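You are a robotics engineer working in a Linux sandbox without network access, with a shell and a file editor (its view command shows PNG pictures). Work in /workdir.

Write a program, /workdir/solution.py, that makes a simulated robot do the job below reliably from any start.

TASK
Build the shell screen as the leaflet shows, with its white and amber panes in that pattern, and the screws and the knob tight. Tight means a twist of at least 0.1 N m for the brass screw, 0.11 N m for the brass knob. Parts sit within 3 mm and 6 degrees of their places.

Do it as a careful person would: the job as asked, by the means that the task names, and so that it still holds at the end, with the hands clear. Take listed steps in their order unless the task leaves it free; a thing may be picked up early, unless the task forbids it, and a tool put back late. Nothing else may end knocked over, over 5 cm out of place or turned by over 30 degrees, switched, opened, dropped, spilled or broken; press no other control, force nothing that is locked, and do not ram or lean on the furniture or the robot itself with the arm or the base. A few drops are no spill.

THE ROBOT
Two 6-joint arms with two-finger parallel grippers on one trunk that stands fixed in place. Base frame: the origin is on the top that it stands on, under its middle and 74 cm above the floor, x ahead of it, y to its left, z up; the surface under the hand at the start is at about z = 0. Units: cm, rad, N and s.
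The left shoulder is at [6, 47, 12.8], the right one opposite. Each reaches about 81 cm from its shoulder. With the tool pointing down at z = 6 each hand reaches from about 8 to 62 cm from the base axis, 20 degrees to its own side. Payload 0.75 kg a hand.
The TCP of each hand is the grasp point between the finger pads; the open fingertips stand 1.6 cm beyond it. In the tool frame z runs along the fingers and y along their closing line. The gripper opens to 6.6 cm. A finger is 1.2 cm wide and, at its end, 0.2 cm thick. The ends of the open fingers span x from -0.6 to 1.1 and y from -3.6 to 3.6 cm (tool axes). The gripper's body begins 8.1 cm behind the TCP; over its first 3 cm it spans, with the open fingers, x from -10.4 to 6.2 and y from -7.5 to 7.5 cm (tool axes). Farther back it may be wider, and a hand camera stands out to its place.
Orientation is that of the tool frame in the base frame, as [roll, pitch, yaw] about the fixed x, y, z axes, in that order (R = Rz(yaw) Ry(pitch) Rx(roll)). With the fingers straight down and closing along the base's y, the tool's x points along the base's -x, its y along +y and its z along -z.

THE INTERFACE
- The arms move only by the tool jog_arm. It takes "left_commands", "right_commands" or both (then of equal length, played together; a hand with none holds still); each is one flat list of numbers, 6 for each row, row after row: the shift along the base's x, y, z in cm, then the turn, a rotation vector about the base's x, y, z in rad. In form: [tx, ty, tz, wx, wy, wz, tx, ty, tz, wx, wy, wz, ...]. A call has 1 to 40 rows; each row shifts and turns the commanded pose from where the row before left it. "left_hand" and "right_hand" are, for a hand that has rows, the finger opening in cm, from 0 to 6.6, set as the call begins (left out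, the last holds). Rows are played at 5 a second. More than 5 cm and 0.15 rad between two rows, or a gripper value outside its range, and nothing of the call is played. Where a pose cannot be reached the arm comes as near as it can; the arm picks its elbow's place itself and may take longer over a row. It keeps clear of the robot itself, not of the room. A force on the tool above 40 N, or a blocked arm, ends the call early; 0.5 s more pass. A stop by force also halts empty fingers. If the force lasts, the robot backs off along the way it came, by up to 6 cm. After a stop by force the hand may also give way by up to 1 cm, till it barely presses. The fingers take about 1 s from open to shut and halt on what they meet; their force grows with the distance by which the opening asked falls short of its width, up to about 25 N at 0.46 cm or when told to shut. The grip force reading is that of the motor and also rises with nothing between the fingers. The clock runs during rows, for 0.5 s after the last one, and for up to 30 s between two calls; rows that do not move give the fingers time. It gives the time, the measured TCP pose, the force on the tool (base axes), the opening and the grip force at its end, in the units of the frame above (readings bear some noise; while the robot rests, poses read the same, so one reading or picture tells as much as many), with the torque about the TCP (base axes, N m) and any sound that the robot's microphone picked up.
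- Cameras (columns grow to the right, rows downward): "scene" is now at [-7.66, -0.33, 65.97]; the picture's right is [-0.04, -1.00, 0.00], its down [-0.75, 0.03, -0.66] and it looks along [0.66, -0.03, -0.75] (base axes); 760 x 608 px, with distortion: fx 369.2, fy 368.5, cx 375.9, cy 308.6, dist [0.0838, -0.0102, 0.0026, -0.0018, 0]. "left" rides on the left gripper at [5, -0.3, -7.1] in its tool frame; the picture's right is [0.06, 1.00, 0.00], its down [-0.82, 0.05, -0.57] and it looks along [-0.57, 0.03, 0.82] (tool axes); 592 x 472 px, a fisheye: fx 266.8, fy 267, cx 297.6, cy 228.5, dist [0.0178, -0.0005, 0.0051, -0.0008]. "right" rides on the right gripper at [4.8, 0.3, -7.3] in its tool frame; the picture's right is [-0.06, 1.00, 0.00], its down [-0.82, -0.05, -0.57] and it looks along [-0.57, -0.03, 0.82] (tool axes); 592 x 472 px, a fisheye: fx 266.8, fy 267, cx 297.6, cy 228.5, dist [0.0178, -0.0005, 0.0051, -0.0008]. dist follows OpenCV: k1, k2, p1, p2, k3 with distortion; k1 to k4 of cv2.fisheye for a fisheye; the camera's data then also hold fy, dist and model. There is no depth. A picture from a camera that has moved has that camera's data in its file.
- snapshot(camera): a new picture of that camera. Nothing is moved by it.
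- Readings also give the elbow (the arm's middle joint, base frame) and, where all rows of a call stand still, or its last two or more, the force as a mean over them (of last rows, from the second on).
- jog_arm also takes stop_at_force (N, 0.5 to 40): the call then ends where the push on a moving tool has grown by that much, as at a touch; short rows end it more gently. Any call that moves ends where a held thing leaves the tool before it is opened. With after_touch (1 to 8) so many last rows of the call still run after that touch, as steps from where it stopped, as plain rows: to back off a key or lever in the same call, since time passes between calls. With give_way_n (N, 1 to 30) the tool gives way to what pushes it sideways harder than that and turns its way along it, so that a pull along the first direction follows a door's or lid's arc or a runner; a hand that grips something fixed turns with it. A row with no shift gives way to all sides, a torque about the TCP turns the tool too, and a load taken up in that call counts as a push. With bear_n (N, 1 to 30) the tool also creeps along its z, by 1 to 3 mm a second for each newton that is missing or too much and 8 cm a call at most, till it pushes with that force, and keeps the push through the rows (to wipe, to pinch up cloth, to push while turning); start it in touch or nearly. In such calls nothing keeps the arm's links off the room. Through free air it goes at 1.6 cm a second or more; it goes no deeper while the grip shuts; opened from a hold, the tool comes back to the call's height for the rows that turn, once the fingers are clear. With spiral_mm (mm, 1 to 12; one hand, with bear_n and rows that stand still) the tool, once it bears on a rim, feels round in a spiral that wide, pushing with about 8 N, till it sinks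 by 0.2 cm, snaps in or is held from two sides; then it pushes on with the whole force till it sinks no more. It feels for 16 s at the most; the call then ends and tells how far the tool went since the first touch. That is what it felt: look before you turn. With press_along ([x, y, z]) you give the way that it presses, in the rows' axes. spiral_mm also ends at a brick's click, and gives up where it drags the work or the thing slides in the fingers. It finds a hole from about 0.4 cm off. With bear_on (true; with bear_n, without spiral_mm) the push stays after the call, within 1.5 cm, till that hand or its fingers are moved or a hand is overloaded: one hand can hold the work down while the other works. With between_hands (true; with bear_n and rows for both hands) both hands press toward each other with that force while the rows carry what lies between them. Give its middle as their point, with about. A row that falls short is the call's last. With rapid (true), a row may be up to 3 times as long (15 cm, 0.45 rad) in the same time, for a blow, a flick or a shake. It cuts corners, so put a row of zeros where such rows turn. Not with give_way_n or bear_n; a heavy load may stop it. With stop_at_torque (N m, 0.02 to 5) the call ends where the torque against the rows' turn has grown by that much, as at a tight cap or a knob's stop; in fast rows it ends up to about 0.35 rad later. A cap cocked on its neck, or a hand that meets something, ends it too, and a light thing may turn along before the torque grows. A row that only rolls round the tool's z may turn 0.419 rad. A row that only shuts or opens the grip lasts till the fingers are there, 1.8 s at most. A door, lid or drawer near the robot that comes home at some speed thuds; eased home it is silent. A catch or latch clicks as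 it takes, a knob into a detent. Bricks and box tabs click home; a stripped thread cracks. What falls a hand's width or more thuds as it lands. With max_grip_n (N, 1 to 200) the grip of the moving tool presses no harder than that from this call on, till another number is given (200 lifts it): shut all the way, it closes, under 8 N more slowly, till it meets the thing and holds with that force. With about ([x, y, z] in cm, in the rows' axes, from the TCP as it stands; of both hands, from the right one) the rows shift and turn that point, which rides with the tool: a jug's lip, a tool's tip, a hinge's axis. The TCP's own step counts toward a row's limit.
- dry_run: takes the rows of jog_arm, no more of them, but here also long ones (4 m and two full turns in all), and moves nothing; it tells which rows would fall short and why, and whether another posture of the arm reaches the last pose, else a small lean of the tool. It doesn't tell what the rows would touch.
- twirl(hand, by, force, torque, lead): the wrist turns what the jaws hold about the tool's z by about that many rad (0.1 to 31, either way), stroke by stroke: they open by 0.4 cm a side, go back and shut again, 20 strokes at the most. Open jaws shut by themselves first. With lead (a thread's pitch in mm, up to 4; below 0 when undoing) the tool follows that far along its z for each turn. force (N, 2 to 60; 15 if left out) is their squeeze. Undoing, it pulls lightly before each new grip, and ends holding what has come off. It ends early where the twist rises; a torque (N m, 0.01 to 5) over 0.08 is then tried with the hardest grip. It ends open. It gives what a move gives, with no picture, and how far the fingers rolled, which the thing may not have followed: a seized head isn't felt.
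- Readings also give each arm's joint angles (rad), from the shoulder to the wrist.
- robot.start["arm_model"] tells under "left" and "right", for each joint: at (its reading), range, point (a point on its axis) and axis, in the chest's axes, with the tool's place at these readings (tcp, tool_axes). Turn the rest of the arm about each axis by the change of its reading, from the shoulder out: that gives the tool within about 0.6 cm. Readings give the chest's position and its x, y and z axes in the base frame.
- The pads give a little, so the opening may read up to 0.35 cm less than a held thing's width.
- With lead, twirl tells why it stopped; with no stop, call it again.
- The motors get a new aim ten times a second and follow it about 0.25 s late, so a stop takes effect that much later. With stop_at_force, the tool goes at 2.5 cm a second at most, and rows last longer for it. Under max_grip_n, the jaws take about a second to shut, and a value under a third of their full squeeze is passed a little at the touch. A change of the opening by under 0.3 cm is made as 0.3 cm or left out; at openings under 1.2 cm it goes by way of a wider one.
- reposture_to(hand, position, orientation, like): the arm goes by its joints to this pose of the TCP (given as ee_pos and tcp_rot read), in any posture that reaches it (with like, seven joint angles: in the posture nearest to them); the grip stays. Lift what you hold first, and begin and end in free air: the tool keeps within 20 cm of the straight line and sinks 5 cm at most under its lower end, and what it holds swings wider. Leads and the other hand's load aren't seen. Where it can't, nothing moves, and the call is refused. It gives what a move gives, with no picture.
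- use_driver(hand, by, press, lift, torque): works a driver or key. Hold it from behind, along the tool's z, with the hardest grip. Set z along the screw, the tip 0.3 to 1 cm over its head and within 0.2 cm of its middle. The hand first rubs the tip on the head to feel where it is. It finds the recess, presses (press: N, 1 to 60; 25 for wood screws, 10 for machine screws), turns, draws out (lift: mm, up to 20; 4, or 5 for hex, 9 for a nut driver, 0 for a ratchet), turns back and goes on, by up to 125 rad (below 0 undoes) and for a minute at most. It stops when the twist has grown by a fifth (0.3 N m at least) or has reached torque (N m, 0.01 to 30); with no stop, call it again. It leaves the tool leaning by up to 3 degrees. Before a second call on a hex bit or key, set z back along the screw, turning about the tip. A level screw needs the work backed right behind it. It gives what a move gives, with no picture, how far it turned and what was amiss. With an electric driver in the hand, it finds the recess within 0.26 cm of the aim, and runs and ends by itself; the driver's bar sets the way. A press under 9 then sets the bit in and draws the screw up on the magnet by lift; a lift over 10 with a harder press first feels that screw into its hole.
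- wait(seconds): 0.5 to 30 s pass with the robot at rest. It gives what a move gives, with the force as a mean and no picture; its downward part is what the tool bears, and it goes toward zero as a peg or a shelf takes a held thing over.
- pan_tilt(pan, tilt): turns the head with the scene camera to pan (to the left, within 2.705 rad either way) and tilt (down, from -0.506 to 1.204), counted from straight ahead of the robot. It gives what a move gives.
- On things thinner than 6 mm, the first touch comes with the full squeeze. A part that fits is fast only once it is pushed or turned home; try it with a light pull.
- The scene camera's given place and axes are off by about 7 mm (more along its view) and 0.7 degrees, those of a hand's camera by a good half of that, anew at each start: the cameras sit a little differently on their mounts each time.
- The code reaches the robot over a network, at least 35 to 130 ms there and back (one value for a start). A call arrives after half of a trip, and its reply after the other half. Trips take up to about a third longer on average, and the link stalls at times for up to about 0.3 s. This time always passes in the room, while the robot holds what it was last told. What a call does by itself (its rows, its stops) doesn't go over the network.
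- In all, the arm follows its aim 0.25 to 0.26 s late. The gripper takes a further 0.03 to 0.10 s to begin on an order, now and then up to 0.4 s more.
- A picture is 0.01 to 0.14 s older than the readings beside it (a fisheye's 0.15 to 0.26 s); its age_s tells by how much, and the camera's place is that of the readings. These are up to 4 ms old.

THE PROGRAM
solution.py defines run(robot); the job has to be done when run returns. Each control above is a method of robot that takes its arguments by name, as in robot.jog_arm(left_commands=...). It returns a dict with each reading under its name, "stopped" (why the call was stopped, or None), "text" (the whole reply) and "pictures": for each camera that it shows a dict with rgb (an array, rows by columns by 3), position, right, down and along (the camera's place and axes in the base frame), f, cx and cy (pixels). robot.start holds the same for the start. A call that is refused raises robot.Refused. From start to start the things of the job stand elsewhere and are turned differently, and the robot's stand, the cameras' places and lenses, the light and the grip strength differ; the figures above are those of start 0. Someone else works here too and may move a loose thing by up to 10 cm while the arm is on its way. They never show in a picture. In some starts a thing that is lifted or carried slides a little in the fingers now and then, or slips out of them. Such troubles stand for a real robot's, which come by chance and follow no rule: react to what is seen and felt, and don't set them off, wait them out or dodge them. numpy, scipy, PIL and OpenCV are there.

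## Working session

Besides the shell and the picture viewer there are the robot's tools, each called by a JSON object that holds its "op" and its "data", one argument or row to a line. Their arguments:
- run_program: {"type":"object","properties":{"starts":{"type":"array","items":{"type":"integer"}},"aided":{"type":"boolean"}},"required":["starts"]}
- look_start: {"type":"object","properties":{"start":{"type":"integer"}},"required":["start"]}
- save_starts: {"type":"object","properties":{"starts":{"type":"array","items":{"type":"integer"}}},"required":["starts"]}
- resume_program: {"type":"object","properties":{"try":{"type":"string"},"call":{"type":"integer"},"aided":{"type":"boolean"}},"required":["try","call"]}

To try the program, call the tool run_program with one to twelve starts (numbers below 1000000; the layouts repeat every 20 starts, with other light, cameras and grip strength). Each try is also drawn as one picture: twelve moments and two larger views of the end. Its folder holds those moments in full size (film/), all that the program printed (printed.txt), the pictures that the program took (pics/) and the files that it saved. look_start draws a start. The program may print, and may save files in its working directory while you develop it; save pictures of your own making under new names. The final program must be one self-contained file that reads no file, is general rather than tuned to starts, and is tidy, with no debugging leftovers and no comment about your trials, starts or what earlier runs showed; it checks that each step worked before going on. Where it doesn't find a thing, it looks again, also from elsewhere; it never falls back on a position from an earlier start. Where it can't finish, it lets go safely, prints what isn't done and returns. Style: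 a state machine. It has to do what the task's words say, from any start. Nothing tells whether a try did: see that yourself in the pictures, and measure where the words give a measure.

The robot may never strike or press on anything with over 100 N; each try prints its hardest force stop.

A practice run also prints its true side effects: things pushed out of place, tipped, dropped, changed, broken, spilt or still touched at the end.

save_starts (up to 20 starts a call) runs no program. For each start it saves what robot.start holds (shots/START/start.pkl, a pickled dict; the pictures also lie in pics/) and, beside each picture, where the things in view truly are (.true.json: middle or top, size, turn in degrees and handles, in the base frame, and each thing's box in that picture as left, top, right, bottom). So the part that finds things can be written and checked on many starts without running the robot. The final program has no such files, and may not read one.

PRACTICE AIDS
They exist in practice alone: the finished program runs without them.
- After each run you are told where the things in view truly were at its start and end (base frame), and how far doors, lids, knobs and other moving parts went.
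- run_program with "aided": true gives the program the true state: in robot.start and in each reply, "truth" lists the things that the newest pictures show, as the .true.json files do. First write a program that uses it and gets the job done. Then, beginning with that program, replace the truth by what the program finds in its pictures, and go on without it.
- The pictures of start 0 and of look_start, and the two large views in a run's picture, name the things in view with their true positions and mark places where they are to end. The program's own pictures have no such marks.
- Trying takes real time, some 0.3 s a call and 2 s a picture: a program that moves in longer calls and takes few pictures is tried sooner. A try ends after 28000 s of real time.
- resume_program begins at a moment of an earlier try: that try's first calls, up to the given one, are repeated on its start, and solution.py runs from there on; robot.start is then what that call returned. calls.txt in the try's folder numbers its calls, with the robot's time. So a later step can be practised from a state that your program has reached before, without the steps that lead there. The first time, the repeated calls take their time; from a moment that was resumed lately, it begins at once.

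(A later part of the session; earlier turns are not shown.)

```bash
cd /workdir && ls -la && wc -l src/* && cat src/a_base.py
```

```text
total 100
drwxr-xr-x  8 agent agent  4096 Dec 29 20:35 .
drwxr-xr-x 22 root  root   4096 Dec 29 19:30 ..
-rwxr-xr-x  1 agent agent   850 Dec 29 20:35 build.py
drwxr-xr-x  2 agent agent  4096 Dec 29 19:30 pics
drwxr-xr-x 15 agent agent  4096 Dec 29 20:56 runs
drwxr-xr-x 22 agent agent  4096 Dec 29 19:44 shots
-rw-r--r--  1 agent agent 59819 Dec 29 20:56 solution.py
drwxr-xr-x  2 agent agent  4096 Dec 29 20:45 src
drwxr-xr-x  3 agent agent  4096 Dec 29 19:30 start0
drwxr-xr-x  2 agent agent  4096 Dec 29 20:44 tmp
  217 src/a_base.py
  257 src/b_vision.py
  304 src/c_arm.py
  348 src/d_job.py
   54 src/dev.py
   25 src/t_search.py
   24 src/t_tow.py
   38 src/x1.py
   49 src/x2.py
   18 src/x3.py
 1334 total
"""Builds the shell screen: posts, lower panes, cross bars, upper panes, rail, screws, knob.

The head camera finds each thing roughly. The hand cameras then fit its edges to a model, both
where it lies and in the fingers. Sightings of the frame keep the arms calibrated. A state machine
(class Job) takes the parts through the leaflet's order and checks each step.

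Units are cm and rad. A pose is a 4 x 4 matrix, in the base frame unless said otherwise.
"""
import itertools
from collections import namedtuple
from enum import Enum

import cv2
import numpy as np
from scipy.linalg import block_diag
from scipy.spatial import ConvexHull
from scipy.spatial.transform import Rotation


class Trouble(Exception):
    """A step did not work out."""


# ---------------------------------------------------------------------------------------------
# Rigid motions
# ---------------------------------------------------------------------------------------------

def twist(six):
    """The pose for a shift and a rotation vector."""
    matrix = np.eye(4)
    matrix[:3, 3] = six[:3]
    matrix[:3, :3] = Rotation.from_rotvec(six[3:]).as_matrix()
    return matrix


def untwist(matrix):
    return np.r_[matrix[:3, 3], Rotation.from_matrix(matrix[:3, :3]).as_rotvec()]


def pose(x=0.0, y=0.0, z=0.0, yaw=0.0):
    return twist([x, y, z, 0, 0, yaw])


def inverse(matrix):
    return np.linalg.inv(matrix)


def carry(matrix, points):
    return np.asarray(points) @ matrix[:3, :3].T + matrix[:3, 3]


def adjoint(matrix):
    """Maps a small twist in a pose's own axes to the same motion in its parent's axes."""
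    turn = matrix[:3, :3]
    return np.block([[turn, np.cross(matrix[:3, 3], turn.T).T], [np.zeros((3, 3)), turn]])


def gap(goal, start):
    """The shift and the turn, in base axes, that lead from one pose to another."""
    turn = Rotation.from_matrix(goal[:3, :3] @ start[:3, :3].T)
    return np.r_[goal[:3, 3] - start[:3, 3], turn.as_rotvec()]


def heading(matrix):
    return np.arctan2(matrix[1, 0], matrix[0, 0])


def wrap(angle):
    return (angle + np.pi) % (2 * np.pi) - np.pi


def direction(angle):
    return np.array([np.cos(angle), np.sin(angle)])


def spread(*sigmas):
    return np.diag(np.square(sigmas))


def raised(matrix, height):
    return pose(z=height) @ matrix


HALF_TURN = pose(yaw=np.pi)
DOWNWARD = twist([0, 0, 0, 0, np.pi, 0])


def hand(x=0.0, y=0.0, z=0.0, yaw=0.0, tilt=0.0):
    """A tool pose with the fingers down. The camera looks towards yaw; tilt swings them that way."""
    return pose(x, y, z, yaw) @ twist([0, 0, 0, 0, -tilt, 0]) @ DOWNWARD


# ---------------------------------------------------------------------------------------------
# Models of the things, as convex pieces. The origin is under the middle, x runs lengthwise.
# ---------------------------------------------------------------------------------------------

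NOTHING, WOOD, HOLE, BRASS, WHITE, AMBER, PINE, FINGER = range(8)

TRAY_FLOOR = 0.4
BASE_TOP = 2.91
POST_TOP = 16.8
POST_LENGTH = 15.7
TENON = 1.81
BAY = 6.74
END_POST = 10.4
SCREW_HOLE = 10.58
PANE_SIZE = 6.0
BAR_HEIGHT = 1.55
RAIL_HEIGHT = 1.68
STUD_TOP = 2.85
SHANK = 1.56


def box(x0, x1, y0, y1, z0, z1, material=WOOD):
    return np.array(list(itertools.product((x0, x1), (y0, y1), (z0, z1))), float), material


def slab(half_x, half_y, z0, z1, material=WOOD):
    return box(-half_x, half_x, -half_y, half_y, z0, z1, material)


def rod(x, profile, material):
    """An upright round piece; the profile lists radius and height."""
    angles = np.arange(20) * np.pi / 10
    return np.array([(x + r * np.cos(a), r * np.sin(a), z) for r, z in profile for a in angles]), material


def cheeks(x0, x1, z0, z1):
    """The two walls of a groove with its flared mouth."""
    outline = ((0.8, z0), (0.16, z0), (0.16, z1 - 1.0), (0.54, z1), (0.8, z1))
    return [(np.array([(x, side * y, z) for x in (x0, x1) for y, z in outline]), WOOD) for side in (1, -1)]


def moved(pieces, matrix):
    return [(carry(matrix, corners), material) for corners, material in pieces]


def both_ends(pieces):
    return pieces + moved(pieces, HALF_TURN)


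def pane(material):
    outline = ((2.8, 0.0), (3.0, 0.2), (3.0, 5.8), (2.8, 6.0))
    return [(np.array([(s * x, y, z) for s in (1, -1) for y in (-0.125, 0.125) for x, z in outline]), material)]


FRAME = [slab(12.14, 4.4, 0.79, BASE_TOP), slab(12.5, 5.0, 0.22, 0.79)] + both_ends(
    [box(9.82, 11.41, -0.8, 0.8, BASE_TOP, POST_TOP), *cheeks(9.36, 9.82, BASE_TOP, POST_TOP),
     box(2.89, 3.85, -0.82, 0.82, BASE_TOP - 0.01, BASE_TOP + 0.002, HOLE),
     rod(SCREW_HOLE, [(0.315, POST_TOP - 0.01), (0.315, POST_TOP + 0.002)], HOLE)])
POST = [slab(0.3, 0.8, TENON, POST_LENGTH), slab(0.44, 0.76, 0.1, TENON)] + both_ends(
    cheeks(0.3, 0.74, TENON, POST_LENGTH))
BAR = [slab(2.5, 0.575, 0, BAR_HEIGHT)] + both_ends([box(2.5, 2.98, -0.125, 0.125, 0, BAR_HEIGHT)])
RAIL = [slab(12.05, 1.256, 0, RAIL_HEIGHT), rod(0, [(0.28, RAIL_HEIGHT), (0.28, STUD_TOP)], BRASS)] + both_ends(
    [rod(SCREW_HOLE, [(0.34, RAIL_HEIGHT - 0.01), (0.34, RAIL_HEIGHT + 0.002)], HOLE)])
SCREW = [rod(0, [(0.3, 0), (0.3, SHANK)], BRASS), rod(0, [(0.54, SHANK), (0.54, 1.93), (0.4, 2.03)], BRASS)]
KNOB = [rod(0, [(1.28, 0), (1.28, 1.5), (0.3, 2.6)], BRASS)]
HOLDER = [slab(1.81, 2.01, 0, 1.93, PINE)]
RACK = [slab(11.6, 3.925, 0, 1.53, PINE)]
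BLOCK = [slab(3.31, 1.42, 0, 0.88, PINE)]

# One finger in the tool frame, y counted from its pad: its outline as the hand camera sees it,
# and hulls of all that it hides.
FINGER_OUTLINE = np.array([(1.66, 1.84, -2.47), (1.19, 0.79, -0.07), (0.89, 0.02, 1.53),
                           (-0.11, -0.01, 1.45), (-2.1, 0.55, -3.95)])
FINGER_HULLS = [np.r_[FINGER_OUTLINE, [(-2.35, 0.65, -5.0), (1.9, 2.4, -4.5)]],
                np.array([(1.85 + 0.85 * np.cos(a), y, -5.05 + 0.85 * np.sin(a))
                          for a in np.arange(12) * np.pi / 6 for y in (0.75, 3.1)]
                         + list(itertools.product((-1.9, 2.2), (0.77, 3.1), (-5.7, -7.5))))]
FINGERTIP = 1.55


class Shape:
    """Convex pieces with points strewn along their edges. Cover hides edges but offers none."""

    SPACING = 0.08

    def __init__(self, pieces, cover=()):
        self.pieces = pieces
        self.solids = []
        for corners, material in [*pieces, *cover]:
            planes = ConvexHull(corners).equations
            self.solids.append((planes[np.unique(planes.round(5), axis=0, return_index=True)[1]], material))
        strewn = [edge for corners, _ in pieces for edge in self._edges(corners)]
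        self.points, self.tangents, self.faces = map(np.concatenate, zip(*strewn))

    def _edges(self, corners):
        hull = ConvexHull(corners)
        normals = hull.equations[:, :3]
        for i, neighbours in enumerate(hull.neighbors):
            for j in neighbours[neighbours > i]:
                a, b = corners[np.intersect1d(hull.simplices[i], hull.simplices[j])]
                length = np.linalg.norm(b - a)
                if normals[i] @ normals[j] < 0.9999 and length > 0.05:
                    count = max(1, round(length / self.SPACING))
                    yield (a + np.outer((np.arange(count) + 0.5) / count, b - a),
                           np.tile((b - a) / length, (count, 1)), np.tile(normals[[i, j]], (count, 1, 1)))


def cast(origin, rays, bodies):
    """What each ray meets first among bodies (shape, pose): distance, material and normal."""
    count = len(rays)
    distance, materials, normals = np.full(count, 1e3), np.full(count, NOTHING), np.zeros((count, 3))
    for shape, place in bodies:
        start, ways = carry(inverse(place), origin), rays @ place[:3, :3]
        for planes, material in shape.solids:
            slope = ways @ planes[:, :3].T
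            slope[np.abs(slope) < 1e-9] = 1e-9
            crossing = -(planes[:, :3] @ start + planes[:, 3]) / slope
            entries = np.where(slope < 0, crossing, -np.inf)
            entry = entries.max(1)
            hit = (entry > 0) & (entry < np.where(slope > 0, crossing, np.inf).min(1)) & (entry < distance - 1e-6)
            distance[hit], materials[hit] = entry[hit], material
            normals[hit] = planes[entries[hit].argmax(1), :3] @ place[:3, :3].T
    return distance, materials, normals
```

```bash
cd /workdir && cat src/b_vision.py
```

```text
# ---------------------------------------------------------------------------------------------
# Vision
# ---------------------------------------------------------------------------------------------

TABLE_COLOUR = np.array([150, 183, 153], np.float32)

Outline = namedtuple("Outline", "points tangents normals materials upness free")
Fit = namedtuple("Fit", "pose covariance score")
Footprint = namedtuple("Footprint", "length width height material")


def above(value, threshold, softness):
    return 0.5 + 0.5 * np.tanh((value - threshold) / (2 * softness))


def likeness(rgb, material):
    """How much colours look like a material, from 0 to 1."""
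    r, g, b = np.moveaxis(rgb, -1, 0)
    red, yellow = (r - g) / (r + g + 16), (g - b) / (g + b + 16)
    if material == WOOD:
        return above(red, 0.19, 0.035)
    if material == PINE:
        return above(red, 0.015, 0.012) * above(0.19, red, 0.02) * above(yellow, 0.12, 0.03) * above(g, 55, 10)
    if material == BRASS:
        return above(yellow, 0.27, 0.04) * above(0.26, red, 0.03)
    if material == AMBER:
        return above(yellow, 0.33, 0.04) * above(0.32, red, 0.03)
    if material == WHITE:
        return above(0.16, yellow, 0.025) * above(red, -0.04, 0.015) * above(g, 85, 12)
    if material == FINGER:
        return above(75, rgb.max(-1), 10) * above(0.25, np.abs(red), 0.04)
    return np.ones_like(r)


def sample(image, pixels):
    """An image's values at fractional pixels."""
    flat = pixels.reshape(-1, 2).astype(np.float32)
    rows = np.r_[flat, np.zeros((-len(flat) % 1024, 2), np.float32)].reshape(-1, 1024, 2)
    values = cv2.remap(image, rows, None, cv2.INTER_LINEAR, borderMode=cv2.BORDER_REPLICATE)
    return values.reshape((-1,) + image.shape[2:])[:len(flat)].reshape(pixels.shape[:-1] + image.shape[2:])


def camera_pose(picture):
    matrix = pose(*picture["position"])
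    matrix[:3, :3] = Rotation.from_matrix(np.c_[picture["right"], picture["down"], picture["along"]]).as_matrix()
    return matrix


class View:
    """A picture, balanced on the table's colour, with its lens and its camera's pose."""

    IMAGE_CIRCLE = 292

    def __init__(self, picture, camera):
        self.camera = camera
        self.fisheye = picture["model"] == "fisheye"
        self.focal = np.array([picture["f"], picture["fy"]])
        self.centre = np.array([picture["cx"], picture["cy"]])
        self.distortion = np.array(picture["dist"], float)
        self.rgb = picture["rgb"].astype(np.float32)
        r, g, b = np.moveaxis(self.rgb, -1, 0)
        table = (g > 1.06 * r) & (g < 1.7 * r) & (g > b) & (g > 70)
        if table.mean() > 0.005:
            self.rgb *= TABLE_COLOUR / np.median(self.rgb[table], 0)
        self.hidden = np.pad(np.zeros(np.subtract(r.shape, 12), np.uint8), 6, constant_values=1)
        if self.fisheye:
            rows, columns = np.indices(r.shape)
            self.hidden[np.hypot(columns - self.centre[0], rows - self.centre[1]) > self.IMAGE_CIRCLE] = 1

    def _bend(self, x, y):
        """The lens's distortion of ideal image coordinates."""
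        k, r2 = self.distortion, x * x + y * y
        if self.fisheye:
            scale = 1 + r2 * (k[0] + r2 * (k[1] + r2 * (k[2] + r2 * k[3])))
            return np.stack([x * scale, y * scale], -1)
        scale = 1 + r2 * (k[0] + r2 * (k[1] + r2 * k[4]))
        return np.stack([x * scale + 2 * k[2] * x * y + k[3] * (r2 + 2 * x * x),
                         y * scale + 2 * k[3] * x * y + k[2] * (r2 + 2 * y * y)], -1)

    def project(self, points):
        x, y, z = np.moveaxis(carry(inverse(self.camera), points), -1, 0)
        radius = np.hypot(x, y) + 1e-9
        scale = (np.minimum(np.arctan2(radius, z), 1.6) / radius if self.fisheye
                 else 1 / np.maximum(z, radius / 2))
        return self.centre + self.focal * self._bend(x * scale, y * scale)

    def rays(self, pixels):
        wanted = (pixels - self.centre) / self.focal
        ideal = wanted.copy()
        for _ in range(10):
            ideal += wanted - self._bend(ideal[..., 0], ideal[..., 1])
        radius = np.linalg.norm(ideal, axis=-1, keepdims=True) + 1e-9
        angle = radius if self.fisheye else np.arctan(radius)
        return np.concatenate([ideal / radius * np.sin(angle), np.cos(angle)], -1) @ self.camera[:3, :3].T

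    def hide(self, corners, margin=3):
        """Leaves out what lies behind a convex body."""
        shares = np.linspace(0, 1, 6)[:, None, None, None]
        pixels = self.project((corners[:, None] * shares + corners * (1 - shares)).reshape(-1, 3))
        hull = cv2.convexHull(pixels.round().astype(np.int32))
        cv2.fillConvexPoly(self.hidden, hull, 1)
        cv2.polylines(self.hidden, [hull], True, 1, 2 * margin + 1)

    def shows(self, pixels):
        return sample(self.hidden, pixels) == 0

    def across(self, place, points, tangents):
        """Where edge points appear, and the normals of their edges there."""
        pixels = self.project(carry(place, points))
        along = self.project(carry(place, points + 0.01 * tangents)) - pixels
        return pixels, along[:, ::-1] * [-1, 1] / (np.linalg.norm(along, axis=1, keepdims=True) + 1e-12)

    def sensitivity(self, place, points, normals):
        """How far edge points move across their edges for each part of a twist of the pose."""
        points_here = carry(place, points)
        pixels = self.project(points_here)
        shift = np.stack([((self.project(points_here + 1e-3 * axis) - pixels) * normals).sum(1) / 1e-3
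                          for axis in place[:3, :3].T], -1)
        return np.c_[shift, np.cross(points, shift)]


def outline(view, shape, place, others=(), spacing=2.5):
    """The edge points of a shape that a view shows, with what lies on their two sides."""
    eye = view.camera[:3, 3]
    facing = np.einsum("nij,nj->ni", shape.faces, carry(inverse(place), eye) - shape.points) > 0
    smooth = (shape.faces[:, 0] * shape.faces[:, 1]).sum(1) > 0.8
    pixels, normals = view.across(place, shape.points, shape.tangents)
    index = np.flatnonzero(facing.any(1) & ~(smooth & facing.all(1)))
    steps = np.minimum(np.linalg.norm(np.diff(pixels[index], axis=0, prepend=0), axis=1), spacing)
    index = index[(np.diff(np.cumsum(steps) // spacing, prepend=-1) > 0)]
    index = index[view.shows(pixels[index])]
    probes = pixels[index] + np.array([-0.05, 0.05, -2, 2])[:, None, None] * normals[index]
    depth, materials, faces = (np.reshape(a, (4, len(index)) + a.shape[1:])
                               for a in cast(eye, view.rays(probes.reshape(-1, 2)), [(shape, place), *others]))

    def alike(a, b):
        return (materials[a] == materials[b]) & ((materials[a] == NOTHING) | ((faces[a] * faces[b]).sum(1) > 0.8))

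    beyond = depth[:2] - np.linalg.norm(carry(place, shape.points[index]) - eye, axis=1)
    keep = (np.abs(beyond.min(0)) < 0.08) & (~alike(0, 1) | (beyond.max(0) > 1.0))
    return Outline(shape.points[index][keep], shape.tangents[index][keep], normals[index][keep],
                   materials[:2].T[keep], faces[:2, :, 2].T[keep], (alike(0, 2) & alike(1, 3))[keep])


def silhouettes(view, edges, materials):
    """For each material: its likeness map, the edge points that bound it, and their outward normals."""
    for material in materials:
        inside = edges.materials == material
        bounds = inside.sum(1) == 1
        if bounds.any():
            outward = edges.normals[bounds] * np.where(inside[bounds, :1], 1, -1)
            yield likeness(view.rgb, material), edges.points[bounds], outward


def align_colours(view, groups, guess, covariance):
    """The pose, among random ones about a guess, whose silhouettes suit the colours best."""
    random = np.random.default_rng(0)
    count = sum(len(points) for _, points, _ in groups)
    slopes = np.concatenate([view.sensitivity(guess, points, outward) for _, points, outward in groups])
    prior = np.linalg.inv(covariance)
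    tries = np.r_[np.zeros((1, 6)), random.multivariate_normal(np.zeros(6), covariance, 2000)]
    for blur in (5, 3, 2, 1.3):
        turns = Rotation.from_rotvec(tries[:, 3:]).as_matrix().transpose(0, 2, 1)
        scores = -0.004 * np.einsum("ki,ij,kj->k", tries, prior, tries)
        for image, points, outward in groups:
            soft = cv2.GaussianBlur(image, (0, 0), 0.6 * blur)
            pixels = view.project(carry(guess, points @ turns + tries[:, None, :3]))
            inside, outside = sample(soft, pixels - blur * outward), sample(soft, pixels + blur * outward)
            scores += (inside * (1 - outside)).sum(1) / count
        best = tries[np.argsort(-scores)[:24]]
        scatter = np.linalg.inv(4 * prior + slopes.T @ slopes / count / (0.45 * blur) ** 2)
        tries = np.r_[best, np.repeat(best, 30, 0) + random.multivariate_normal(np.zeros(6), scatter, 720)]
    return guess @ twist(best[0])


def measure_edges(view, edges, place, reach):
    """The picture's edge nearest to each model edge: its pixel, its normal and its quality."""
    pixels, normals = view.across(place, edges.points, edges.tangents)
    offsets = np.arange(-reach - 2, reach + 2.01, 0.5)
    line = pixels[:, None] + offsets[:, None] * normals[:, None]
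    colours = np.mean([sample(view.rgb, line + k * normals[:, None, ::-1] * [1, -1]) for k in (-1, 0, 1)], 0)
    sides, offsets = (colours[:, :-8], colours[:, 8:]), offsets[4:-4]
    contrast = np.linalg.norm(colours[:, 6:-2] - colours[:, 2:-6], axis=2)
    quality = contrast / (contrast + 20)
    for side in (0, 1):
        for material in set(edges.materials[:, side]) - {NOTHING, HOLE}:
            here = edges.materials[:, side] == material
            quality[here] *= 0.15 + 0.85 * likeness(sides[side][here], material)
            here &= edges.materials[:, 1 - side] == NOTHING
            quality[here] *= 1 - 0.7 * likeness(sides[1 - side][here], material)
    light = np.where(edges.materials == HOLE, -2, edges.upness)
    shaded = (edges.materials[:, 0] == edges.materials[:, 1]) | (edges.materials == HOLE).any(1)
    brighter = (shaded * (light[:, 1] - light[:, 0]))[:, None]
    quality *= (np.abs(brighter) < 0.5) | ((sides[1] - sides[0]).sum(2) * brighter > 0)
    peaks = quality[:, 1:-1] * (contrast[:, 1:-1] >= contrast[:, :-2]) * (contrast[:, 1:-1] > contrast[:, 2:])
    best = (peaks * np.exp(-(offsets[1:-1] / reach) ** 2)).argmax(1)
    rows = np.arange(len(best))
    left, middle, right = (contrast[rows, best + k] for k in range(3))
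    found = offsets[best + 1] + 0.25 * np.clip((left - right) / np.minimum(left - 2 * middle + right, -1e-6), -1, 1)
    return pixels + found[:, None] * normals, normals, peaks[rows, best]


def align_edges(view, edges, place, guess, covariance):
    """Refines a pose until its edges lie on the picture's. The score is the share that does."""
    prior = np.linalg.inv(covariance)
    for reach in (4, 3, 2):
        targets, normals, quality = measure_edges(view, edges, place, reach)
        for _ in range(4):
            slopes = view.sensitivity(place, edges.points, normals)
            misses = ((targets - view.project(carry(place, edges.points))) * normals).sum(1)
            weights = quality * np.where(edges.free, 1, 0.3) / (1 + (misses / (0.3 * reach)) ** 2)
            information = prior + slopes.T @ (slopes * weights[:, None])
            pull = slopes.T @ (weights * misses) - prior @ untwist(inverse(guess) @ place)
            place = place @ twist(np.linalg.solve(information, pull))
    telling = np.where(edges.materials[:, 0] != edges.materials[:, 1], 1, 0.2)
    score = np.average((np.abs(misses) < 1) * np.minimum(quality / 0.3, 1), weights=telling)
    return Fit(place, np.linalg.inv(information), score)


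def fit(view, shape, guess, covariance, others=()):
    """Fits a shape to a view. The covariance is that of a twist in the guess's own axes."""
    materials = {material for _, material in shape.pieces} - {HOLE}
    groups = list(silhouettes(view, outline(view, shape, guess, others, spacing=5), materials))
    if sum(len(points) for _, points, _ in groups) < 5:
        return Fit(guess, covariance, 0.0)
    place = align_colours(view, groups, guess, covariance)
    edges = outline(view, shape, place, others)
    if len(edges.points) < 10:
        return Fit(guess, covariance, 0.0)
    return align_edges(view, edges, place, guess, covariance)


def search(view, footprint, floor, area, count):
    """Poses in an area (x0, x1, y0, y1) where a low block may stand, the likeliest first."""
    cell = 0.25
    length, width, height, material = footprint
    x, y = np.meshgrid(np.arange(area[0], area[1], cell), np.arange(area[2], area[3], cell))
    pixels = view.project(np.stack([x, y, np.full_like(x, floor + 0.6 * height)], -1))
    plan = sample(likeness(view.rgb, material), pixels) * view.shows(pixels)
    margin = 0.3 + 0.45 * height
    radius = np.ceil((np.hypot(length, width) / 2 + margin + 1.5) / cell)
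    kx, ky = np.meshgrid(*[np.arange(-radius, radius + 1) * cell] * 2)
    yaws, scores = np.radians(np.arange(-90, 90, 4)), []
    for yaw in yaws:
        outside = np.maximum(np.abs(kx * np.cos(yaw) + ky * np.sin(yaw)) - length / 2,
                             np.abs(ky * np.cos(yaw) - kx * np.sin(yaw)) - width / 2)
        body, ring = above(0, outside, 0.1), above(outside, margin, 0.1) * above(margin + 0.8, outside, 0.1)
        scores.append(cv2.filter2D(plan, -1, body / body.sum() - 1.5 * ring / ring.sum()))
    best, turns = np.max(scores, 0), yaws[np.argmax(scores, 0)]
    found = []
    while len(found) < count and best.max() > 0.15:
        peak = np.unravel_index(best.argmax(), best.shape)
        found.append(pose(x[peak], y[peak], floor, turns[peak]))
        best[np.hypot(x - x[peak], y - y[peak]) < max(length, width) / 2 + 0.5] = 0
    return found
```

```bash
cd /workdir && cat src/c_arm.py
```

```text
# ---------------------------------------------------------------------------------------------
# Arms
# ---------------------------------------------------------------------------------------------

JOINTS = [0, 1, 3, 4, 5, 6]
WAIST, SHOULDER, ELBOW, FOREARM, WRIST, ROLL = range(6)
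WIDE_OPEN = 6.6


class Kinematics:
    """An arm's chain of joints, from the model that the robot gives."""

    LEAST_ELBOW = 0.48

    def __init__(self, model, chest):
        self.rest = np.array(model["at"])[JOINTS]
        self.limits = np.array(model["range"])[JOINTS] + [0.08, -0.08]
        self.limits[2, 0] = self.LEAST_ELBOW
        self.points = np.array(model["point"])[JOINTS] + chest
        axes = np.array(model["axis"])[JOINTS]
        self.axes = axes / np.linalg.norm(axes, axis=1, keepdims=True)
        self.tool = pose(*np.add(model["tcp"], chest))
        self.tool[:3, :3] = Rotation.from_matrix(np.transpose(model["tool_axes"])).as_matrix()

    def forward(self, joints):
        """The tool's pose, and the joints' twists in base axes as columns."""
        chain, twists = np.eye(4), []
        turns = Rotation.from_rotvec(self.axes * (joints - self.rest)[:, None]).as_matrix()
        for point, axis, turn in zip(self.points, self.axes, turns):
            link = np.eye(4)
            link[:3, :3], link[:3, 3] = turn, point - turn @ point
            twists.append(np.r_[carry(chain, point), chain[:3, :3] @ axis])
            chain = chain @ link
        points, axes = np.hsplit(np.array(twists), 2)
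        return chain @ self.tool, np.c_[np.cross(points, axes), axes].T

    def solve(self, goal, seed):
        """The joint angles near a seed that come closest to a pose."""
        joints, weights = np.array(seed, float), np.array([1, 1, 1, 20, 20, 20])
        for _ in range(40):
            tool, twists = self.forward(joints)
            miss = gap(goal, tool) * weights
            if np.abs(miss).max() < 1e-3:
                break
            jacobian = adjoint(pose(*-tool[:3, 3])) @ twists * weights[:, None]
            step = np.linalg.solve(jacobian.T @ jacobian + 0.05 * np.eye(6), jacobian.T @ miss)
            joints += step * min(1, 0.3 / np.abs(step).max())
        return joints

    def allows(self, goal, joints):
        within = np.all((joints > self.limits[:, 0]) & (joints < self.limits[:, 1]))
        return within and np.abs(gap(goal, self.forward(joints)[0])).max() < 0.02


def glide(start, goal, step):
    """Poses on the straight way to a goal, at most a step apart, with a soft start and end."""
    turns = [untwist(end @ DOWNWARD)[3:] for end in (start, goal)]
    rows = max(np.linalg.norm(goal[:3, 3] - start[:3, 3]) / step, np.linalg.norm(turns[1] - turns[0]) / 0.13)
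    count = int(np.ceil(1.25 * rows + 0.01))
    speeds = np.minimum(np.minimum(np.arange(1, count + 1), np.arange(count, 0, -1)), 1 + count / 5)
    ends = [np.r_[end[:3, 3], turn] for end, turn in zip((start, goal), turns)]
    return [twist(ends[0] + share * (ends[1] - ends[0])) @ DOWNWARD for share in np.cumsum(speeds) / speeds.sum()]


class Arm:
    """Moves one arm to true poses. It allows for the joints' offsets and leads each joint by its friction."""

    FRICTION = np.array([3.7, 18, 11, 3, 7, 5]) * 1e-3
    SLACK = np.array([0.6, 1.5, 1.5, 1, 1, 3]) * 1e-3

    def __init__(self, robot, side):
        start = robot.start
        self.robot, self.side = robot, side
        self.sign = 1 if side == "left" else -1
        self.shoulder = np.array([6, 47 * self.sign])
        self.chain = Kinematics(start["arm_model"][side], start["chest position"])
        self._read(start)
        self.aim = self.chain.forward(self.joints)[0]
        self.given_mount = inverse(self.aim) @ camera_pose(start["pictures"][side])
        self.mount = self.given_mount
        self.offsets = np.zeros(6)
        self.friction = self.FRICTION.copy()
        self.doubt = spread(*0.5 * self.FRICTION, *0.3 * self.FRICTION)

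    def _read(self, reply):
        read = pose(*reply[f"{self.side}_ee_pos"])
        read[:3, :3] = Rotation.from_euler("xyz", reply[f"{self.side}_tcp_rot"]).as_matrix()
        self.joints = self.chain.solve(read, np.array(reply[f"{self.side}_joint angles"])[JOINTS])
        self.width = reply[f"{self.side}_gripper_width"]

    @property
    def tool(self):
        """Where the tool truly is."""
        return self.chain.forward(self.joints + self.offsets)[0]

    def reaches(self, goal):
        return self.chain.allows(goal, self.chain.solve(goal, self.chain.rest))

    def _jog(self, rows, width=None, **options):
        if width is not None:
            options[f"{self.side}_hand"] = float(width)
        reply = self.robot.jog_arm(**{f"{self.side}_commands": np.ravel(rows).tolist()}, **options)
        self._read(reply)
        return reply

    def _lose_aim(self):
        """After the robot has moved the arm by itself, only the readings tell where it is aimed."""
        self.aim = self.chain.forward(self.joints)[0]
        self.doubt[:6, :6] += spread(*self.friction)

    def _learn_friction(self, misses, ways, travel):
        """A Kalman step on the aim's error and the friction, from how far the moved joints fell short."""
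        self.doubt += spread(*self.FRICTION * (self.Q1 + 0.3 * travel), *self.FRICTION * (self.Q2 + 0.1 * travel))
        went = ways != 0
        seen = np.c_[np.eye(6), np.diag(ways)][went]
        gain = self.doubt @ seen.T @ np.linalg.inv(seen @ self.doubt @ seen.T + spread(*self.R * self.FRICTION[went]))
        change = gain @ misses[went]
        self.doubt -= gain @ seen @ self.doubt
        self.friction = np.clip(self.friction + change[6:], 0.3 * self.FRICTION, 2 * self.FRICTION)
        self.aim = self.chain.forward(self.chain.solve(self.aim, self.joints) - change[:6])[0]

    Q1, Q2, R = 0.1, 0.07, 0.2

    def _play(self, postures, width=None, touching=False):
        """Plays joint readings, one a row. At the end the lead is taken off, or the joints would creep on."""
        start, joints, ways, aims = self.joints, self.joints, np.zeros(6), []
        for posture in postures:
            moving = np.abs(posture - joints) > self.SLACK
            ways = np.where(moving, np.sign(posture - joints), ways)
            joints = np.where(moving, posture, joints)
            aims.append(joints + ways * self.friction)
        aims += [aims[-1]] * (3 if width is None else max(3, 5 - len(aims))) + [joints]
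        aims = [self.aim] + [self.chain.forward(aim)[0] for aim in aims]
        rows = []
        for row in map(gap, aims[1:], aims):
            parts = int(max(np.linalg.norm(row[:3]) / 4.8, np.linalg.norm(row[3:]) / 0.145)) + 1
            rows += [row / parts] * parts
        for first in range(0, len(rows), 40):
            reply = self._jog(rows[first:first + 40], width)
            if reply["stopped"] or "out of reach" in reply["text"]:
                self._lose_aim()
                raise Trouble(f"the {self.side} arm was stopped on its way")
        self.aim = aims[-1]
        if not touching:
            self._learn_friction(joints - self.joints, ways, min(1, np.abs(self.joints - start)[:3].max()))

    def follow(self, path, **options):
        """Plays true poses, one a row. The option touching says that something may hold the tool back."""
        postures = list(itertools.accumulate(path, lambda seed, goal: self.chain.solve(goal, seed),
                                             initial=self.joints + self.offsets))
        if np.abs(gap(path[-1], self.chain.forward(postures[-1])[0])).max() > 0.05:
            raise Trouble(f"the {self.side} arm cannot reach that far")
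        self._play(postures[1:] - self.offsets, **options)

    def _slopes(self, point):
        """Where a point of the tool is, and how each joint moves it."""
        tool, twists = self.chain.forward(self.joints + self.offsets)
        here = carry(tool, point)
        return here, (adjoint(pose(*-here)) @ twists)[:3]

    def line_up(self, point, target, height, tolerance=0.06):
        """Brings a point of the tool so high over a target that the shoulder alone lets it down there.

        The elbow, which sticks and slips the most, stays still. Tells how many nudges it took.
        """
        for nudges in range(6):
            here, slopes = self._slopes(point)
            change = np.zeros(6)
            change[[WAIST, SHOULDER, WRIST]] = np.linalg.solve(slopes[:, [WAIST, SHOULDER, WRIST]], target - here)
            change[SHOULDER] += height / slopes[2, SHOULDER]
            change *= np.linalg.norm(slopes * change, axis=0) > np.array([1, 4, 0, 0, 1, 0]) * tolerance
            if not change.any():
                break
            self._play([self.joints + change])
        return nudges

    def dip(self, depth):
        """Lets the tool down, or up, by the shoulder alone."""
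        change = np.eye(6)[SHOULDER] * -depth / self._slopes((0, 0, 0))[1][2, SHOULDER]
        self._play([self.joints + share * change for share in np.linspace(0.25, 1, 4)], touching=depth > 0)

    def move(self, *goals, step=3.0, **options):
        legs = zip((self.tool, *goals), goals)
        self.follow([target for start, goal in legs for target in glide(start, goal, step)], **options)

    def settle(self, goal, point=(0, 0, 0), sideways=0.08, upward=0.3):
        """Nudges the tool until a point of it is this near to its place in the goal."""
        for _ in range(5):
            miss = carry(goal, point) - carry(self.tool, point)
            turn = np.linalg.norm(gap(goal, self.tool)[3:])
            if np.hypot(*miss[:2]) < sideways and abs(miss[2]) < upward and turn < 0.02:
                return
            self.move(goal, step=0.6)

    def grip(self, width, **options):
        self._jog(np.zeros((7, 6)), width, **options)

    def snapshot(self):
        picture = self.robot.snapshot(camera=self.side)["pictures"][self.side]
        self.joints = self.chain.solve(camera_pose(picture) @ inverse(self.given_mount), self.joints)
        return View(picture, self.tool @ self.mount)

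    def look(self):
        """A view from the hand, without its own fingers."""
        view = self.snapshot()
        for hull in FINGER_HULLS:
            for side in (1, -1):
                view.hide(carry(self.tool, (hull + [0, self.width / 2, 0]) * [1, side, 1]))
        return view

    def fit_fingers(self, covariance):
        """Corrects the camera's place on the hand by the fingers' outline. Gives the fit of the tool."""
        view, tool = self.snapshot(), self.tool
        corners = [(FINGER_OUTLINE + [0, self.width / 2, 0]) * [1, side, 1] for side in (1, -1)]
        strewn = [(a + share * (b - a), side * (b - a) / np.linalg.norm(b - a))
                  for side, finger in zip((1, -1), corners)
                  for a, b, count in zip(finger, finger[1:], (14, 20, 10, 50))
                  for share in np.linspace(0.06, 0.94, count)]
        points, tangents = map(np.array, zip(*strewn))
        edges = Outline(points, tangents, view.across(tool, points, tangents)[1],
                        np.tile([FINGER, NOTHING], (len(points), 1)), np.zeros((len(points), 2)),
                        np.ones(len(points), bool))
        rough = align_colours(view, list(silhouettes(view, edges, [FINGER])), tool, covariance)
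        found = align_edges(view, edges, rough, tool, covariance)
        if found.score > 0.6:
            self.mount = inverse(found.pose) @ view.camera
        return found


class Calibration:
    """A Kalman filter over the arms' joint offsets, the three cameras' mounts and the frame's pose."""

    BLOCKS = {"left": 0, "right": 12, "scene": 24, "frame": 30}
    JOINT_ERRORS = np.array([0.025, 0.015, 0.02, 0.055, 0.04, 0.04])

    def __init__(self, robot, arms):
        self.robot, self.arms = robot, arms
        self.head = camera_pose(robot.start["pictures"]["scene"])
        self.frame = np.eye(4)
        arm_doubt = spread(*self.JOINT_ERRORS, *np.zeros(6))
        self.doubt = block_diag(arm_doubt, arm_doubt, spread(0.5, 0.5, 0.8, 0.012, 0.012, 0.012), np.zeros((6, 6)))

    def _block(self, name, skip=0):
        return slice(self.BLOCKS[name] + skip, self.BLOCKS[name] + skip + 6)

    def _reset(self, block, covariance):
        self.doubt[block, :] = self.doubt[:, block] = 0
        self.doubt[block, block] = covariance

    def set_mount(self, arm, covariance):
        """Takes over the doubt that the fit of an arm's fingers has left."""
        to_camera = adjoint(inverse(arm.mount))
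        self._reset(self._block(arm.side, 6), to_camera @ covariance @ to_camera.T)

    def set_frame(self, place, shift, turn):
        """The frame stands flat on the table, within about this shift and turn of a place."""
        self.frame = pose(*place[:2, 3], 0, heading(place))
        self._reset(self._block("frame"), spread(shift, shift, 0.02, 0.001, 0.001, turn))

    def loosen_frame(self, shift, turn):
        """The frame may have been nudged by about this much."""
        self.doubt[self._block("frame"), self._block("frame")] += spread(shift, shift, 0, 0, 0, turn)

    def turn_frame_round(self):
        """Swaps the names of the frame's two like ends."""
        self.frame = self.frame @ HALF_TURN
        swap = block_diag(np.eye(self.BLOCKS["frame"]), adjoint(HALF_TURN))
        self.doubt = swap @ self.doubt @ swap.T

    def overview(self):
        return View(self.robot.snapshot(camera="scene")["pictures"]["scene"], self.head)

    def sight_frame(self, view, shape, arm=None, least_score=0.6):
        """Fits the frame in a view of the head or of an arm. A good fit corrects everything."""
        effects = np.zeros((6, len(self.doubt)))
        if arm is None:
            effects[:, self._block("scene")] = adjoint(view.camera)
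        else:
            joints = self._block(arm.side)
            self.doubt[joints, joints] += spread(*0.025 * self.JOINT_ERRORS)
            effects[:, joints] = arm.chain.forward(arm.joints + arm.offsets)[1]
            effects[:, self._block(arm.side, 6)] = adjoint(view.camera)
        effects = -adjoint(inverse(self.frame)) @ effects
        effects[:, self._block("frame")] = np.eye(6)
        prior = effects @ self.doubt @ effects.T + spread(0.01, 0.01, 0.01, 0.0005, 0.0005, 0.0005)
        found = fit(view, shape, self.frame, prior)
        if found.score < least_score:
            return False
        gain = self.doubt @ effects.T @ np.linalg.inv(prior)
        self.doubt -= gain @ (prior - found.covariance) @ gain.T
        seen = inverse(view.camera) @ found.pose
        for _ in range(3):
            self._correct(gain @ untwist(inverse(self.frame) @ view.camera @ seen))
            view.camera = self.head if arm is None else arm.tool @ arm.mount
        return True

    def _correct(self, change):
        """Applies a change. The filter is linear, so a large one leaves some doubt behind."""
        for arm in self.arms.values():
            arm.offsets = arm.offsets + change[self._block(arm.side)]
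            arm.mount = arm.mount @ twist(change[self._block(arm.side, 6)])
        self.head = self.head @ twist(change[self._block("scene")])
        self.frame = self.frame @ twist(change[self._block("frame")])
        self.doubt += spread(*0.08 * change)
```

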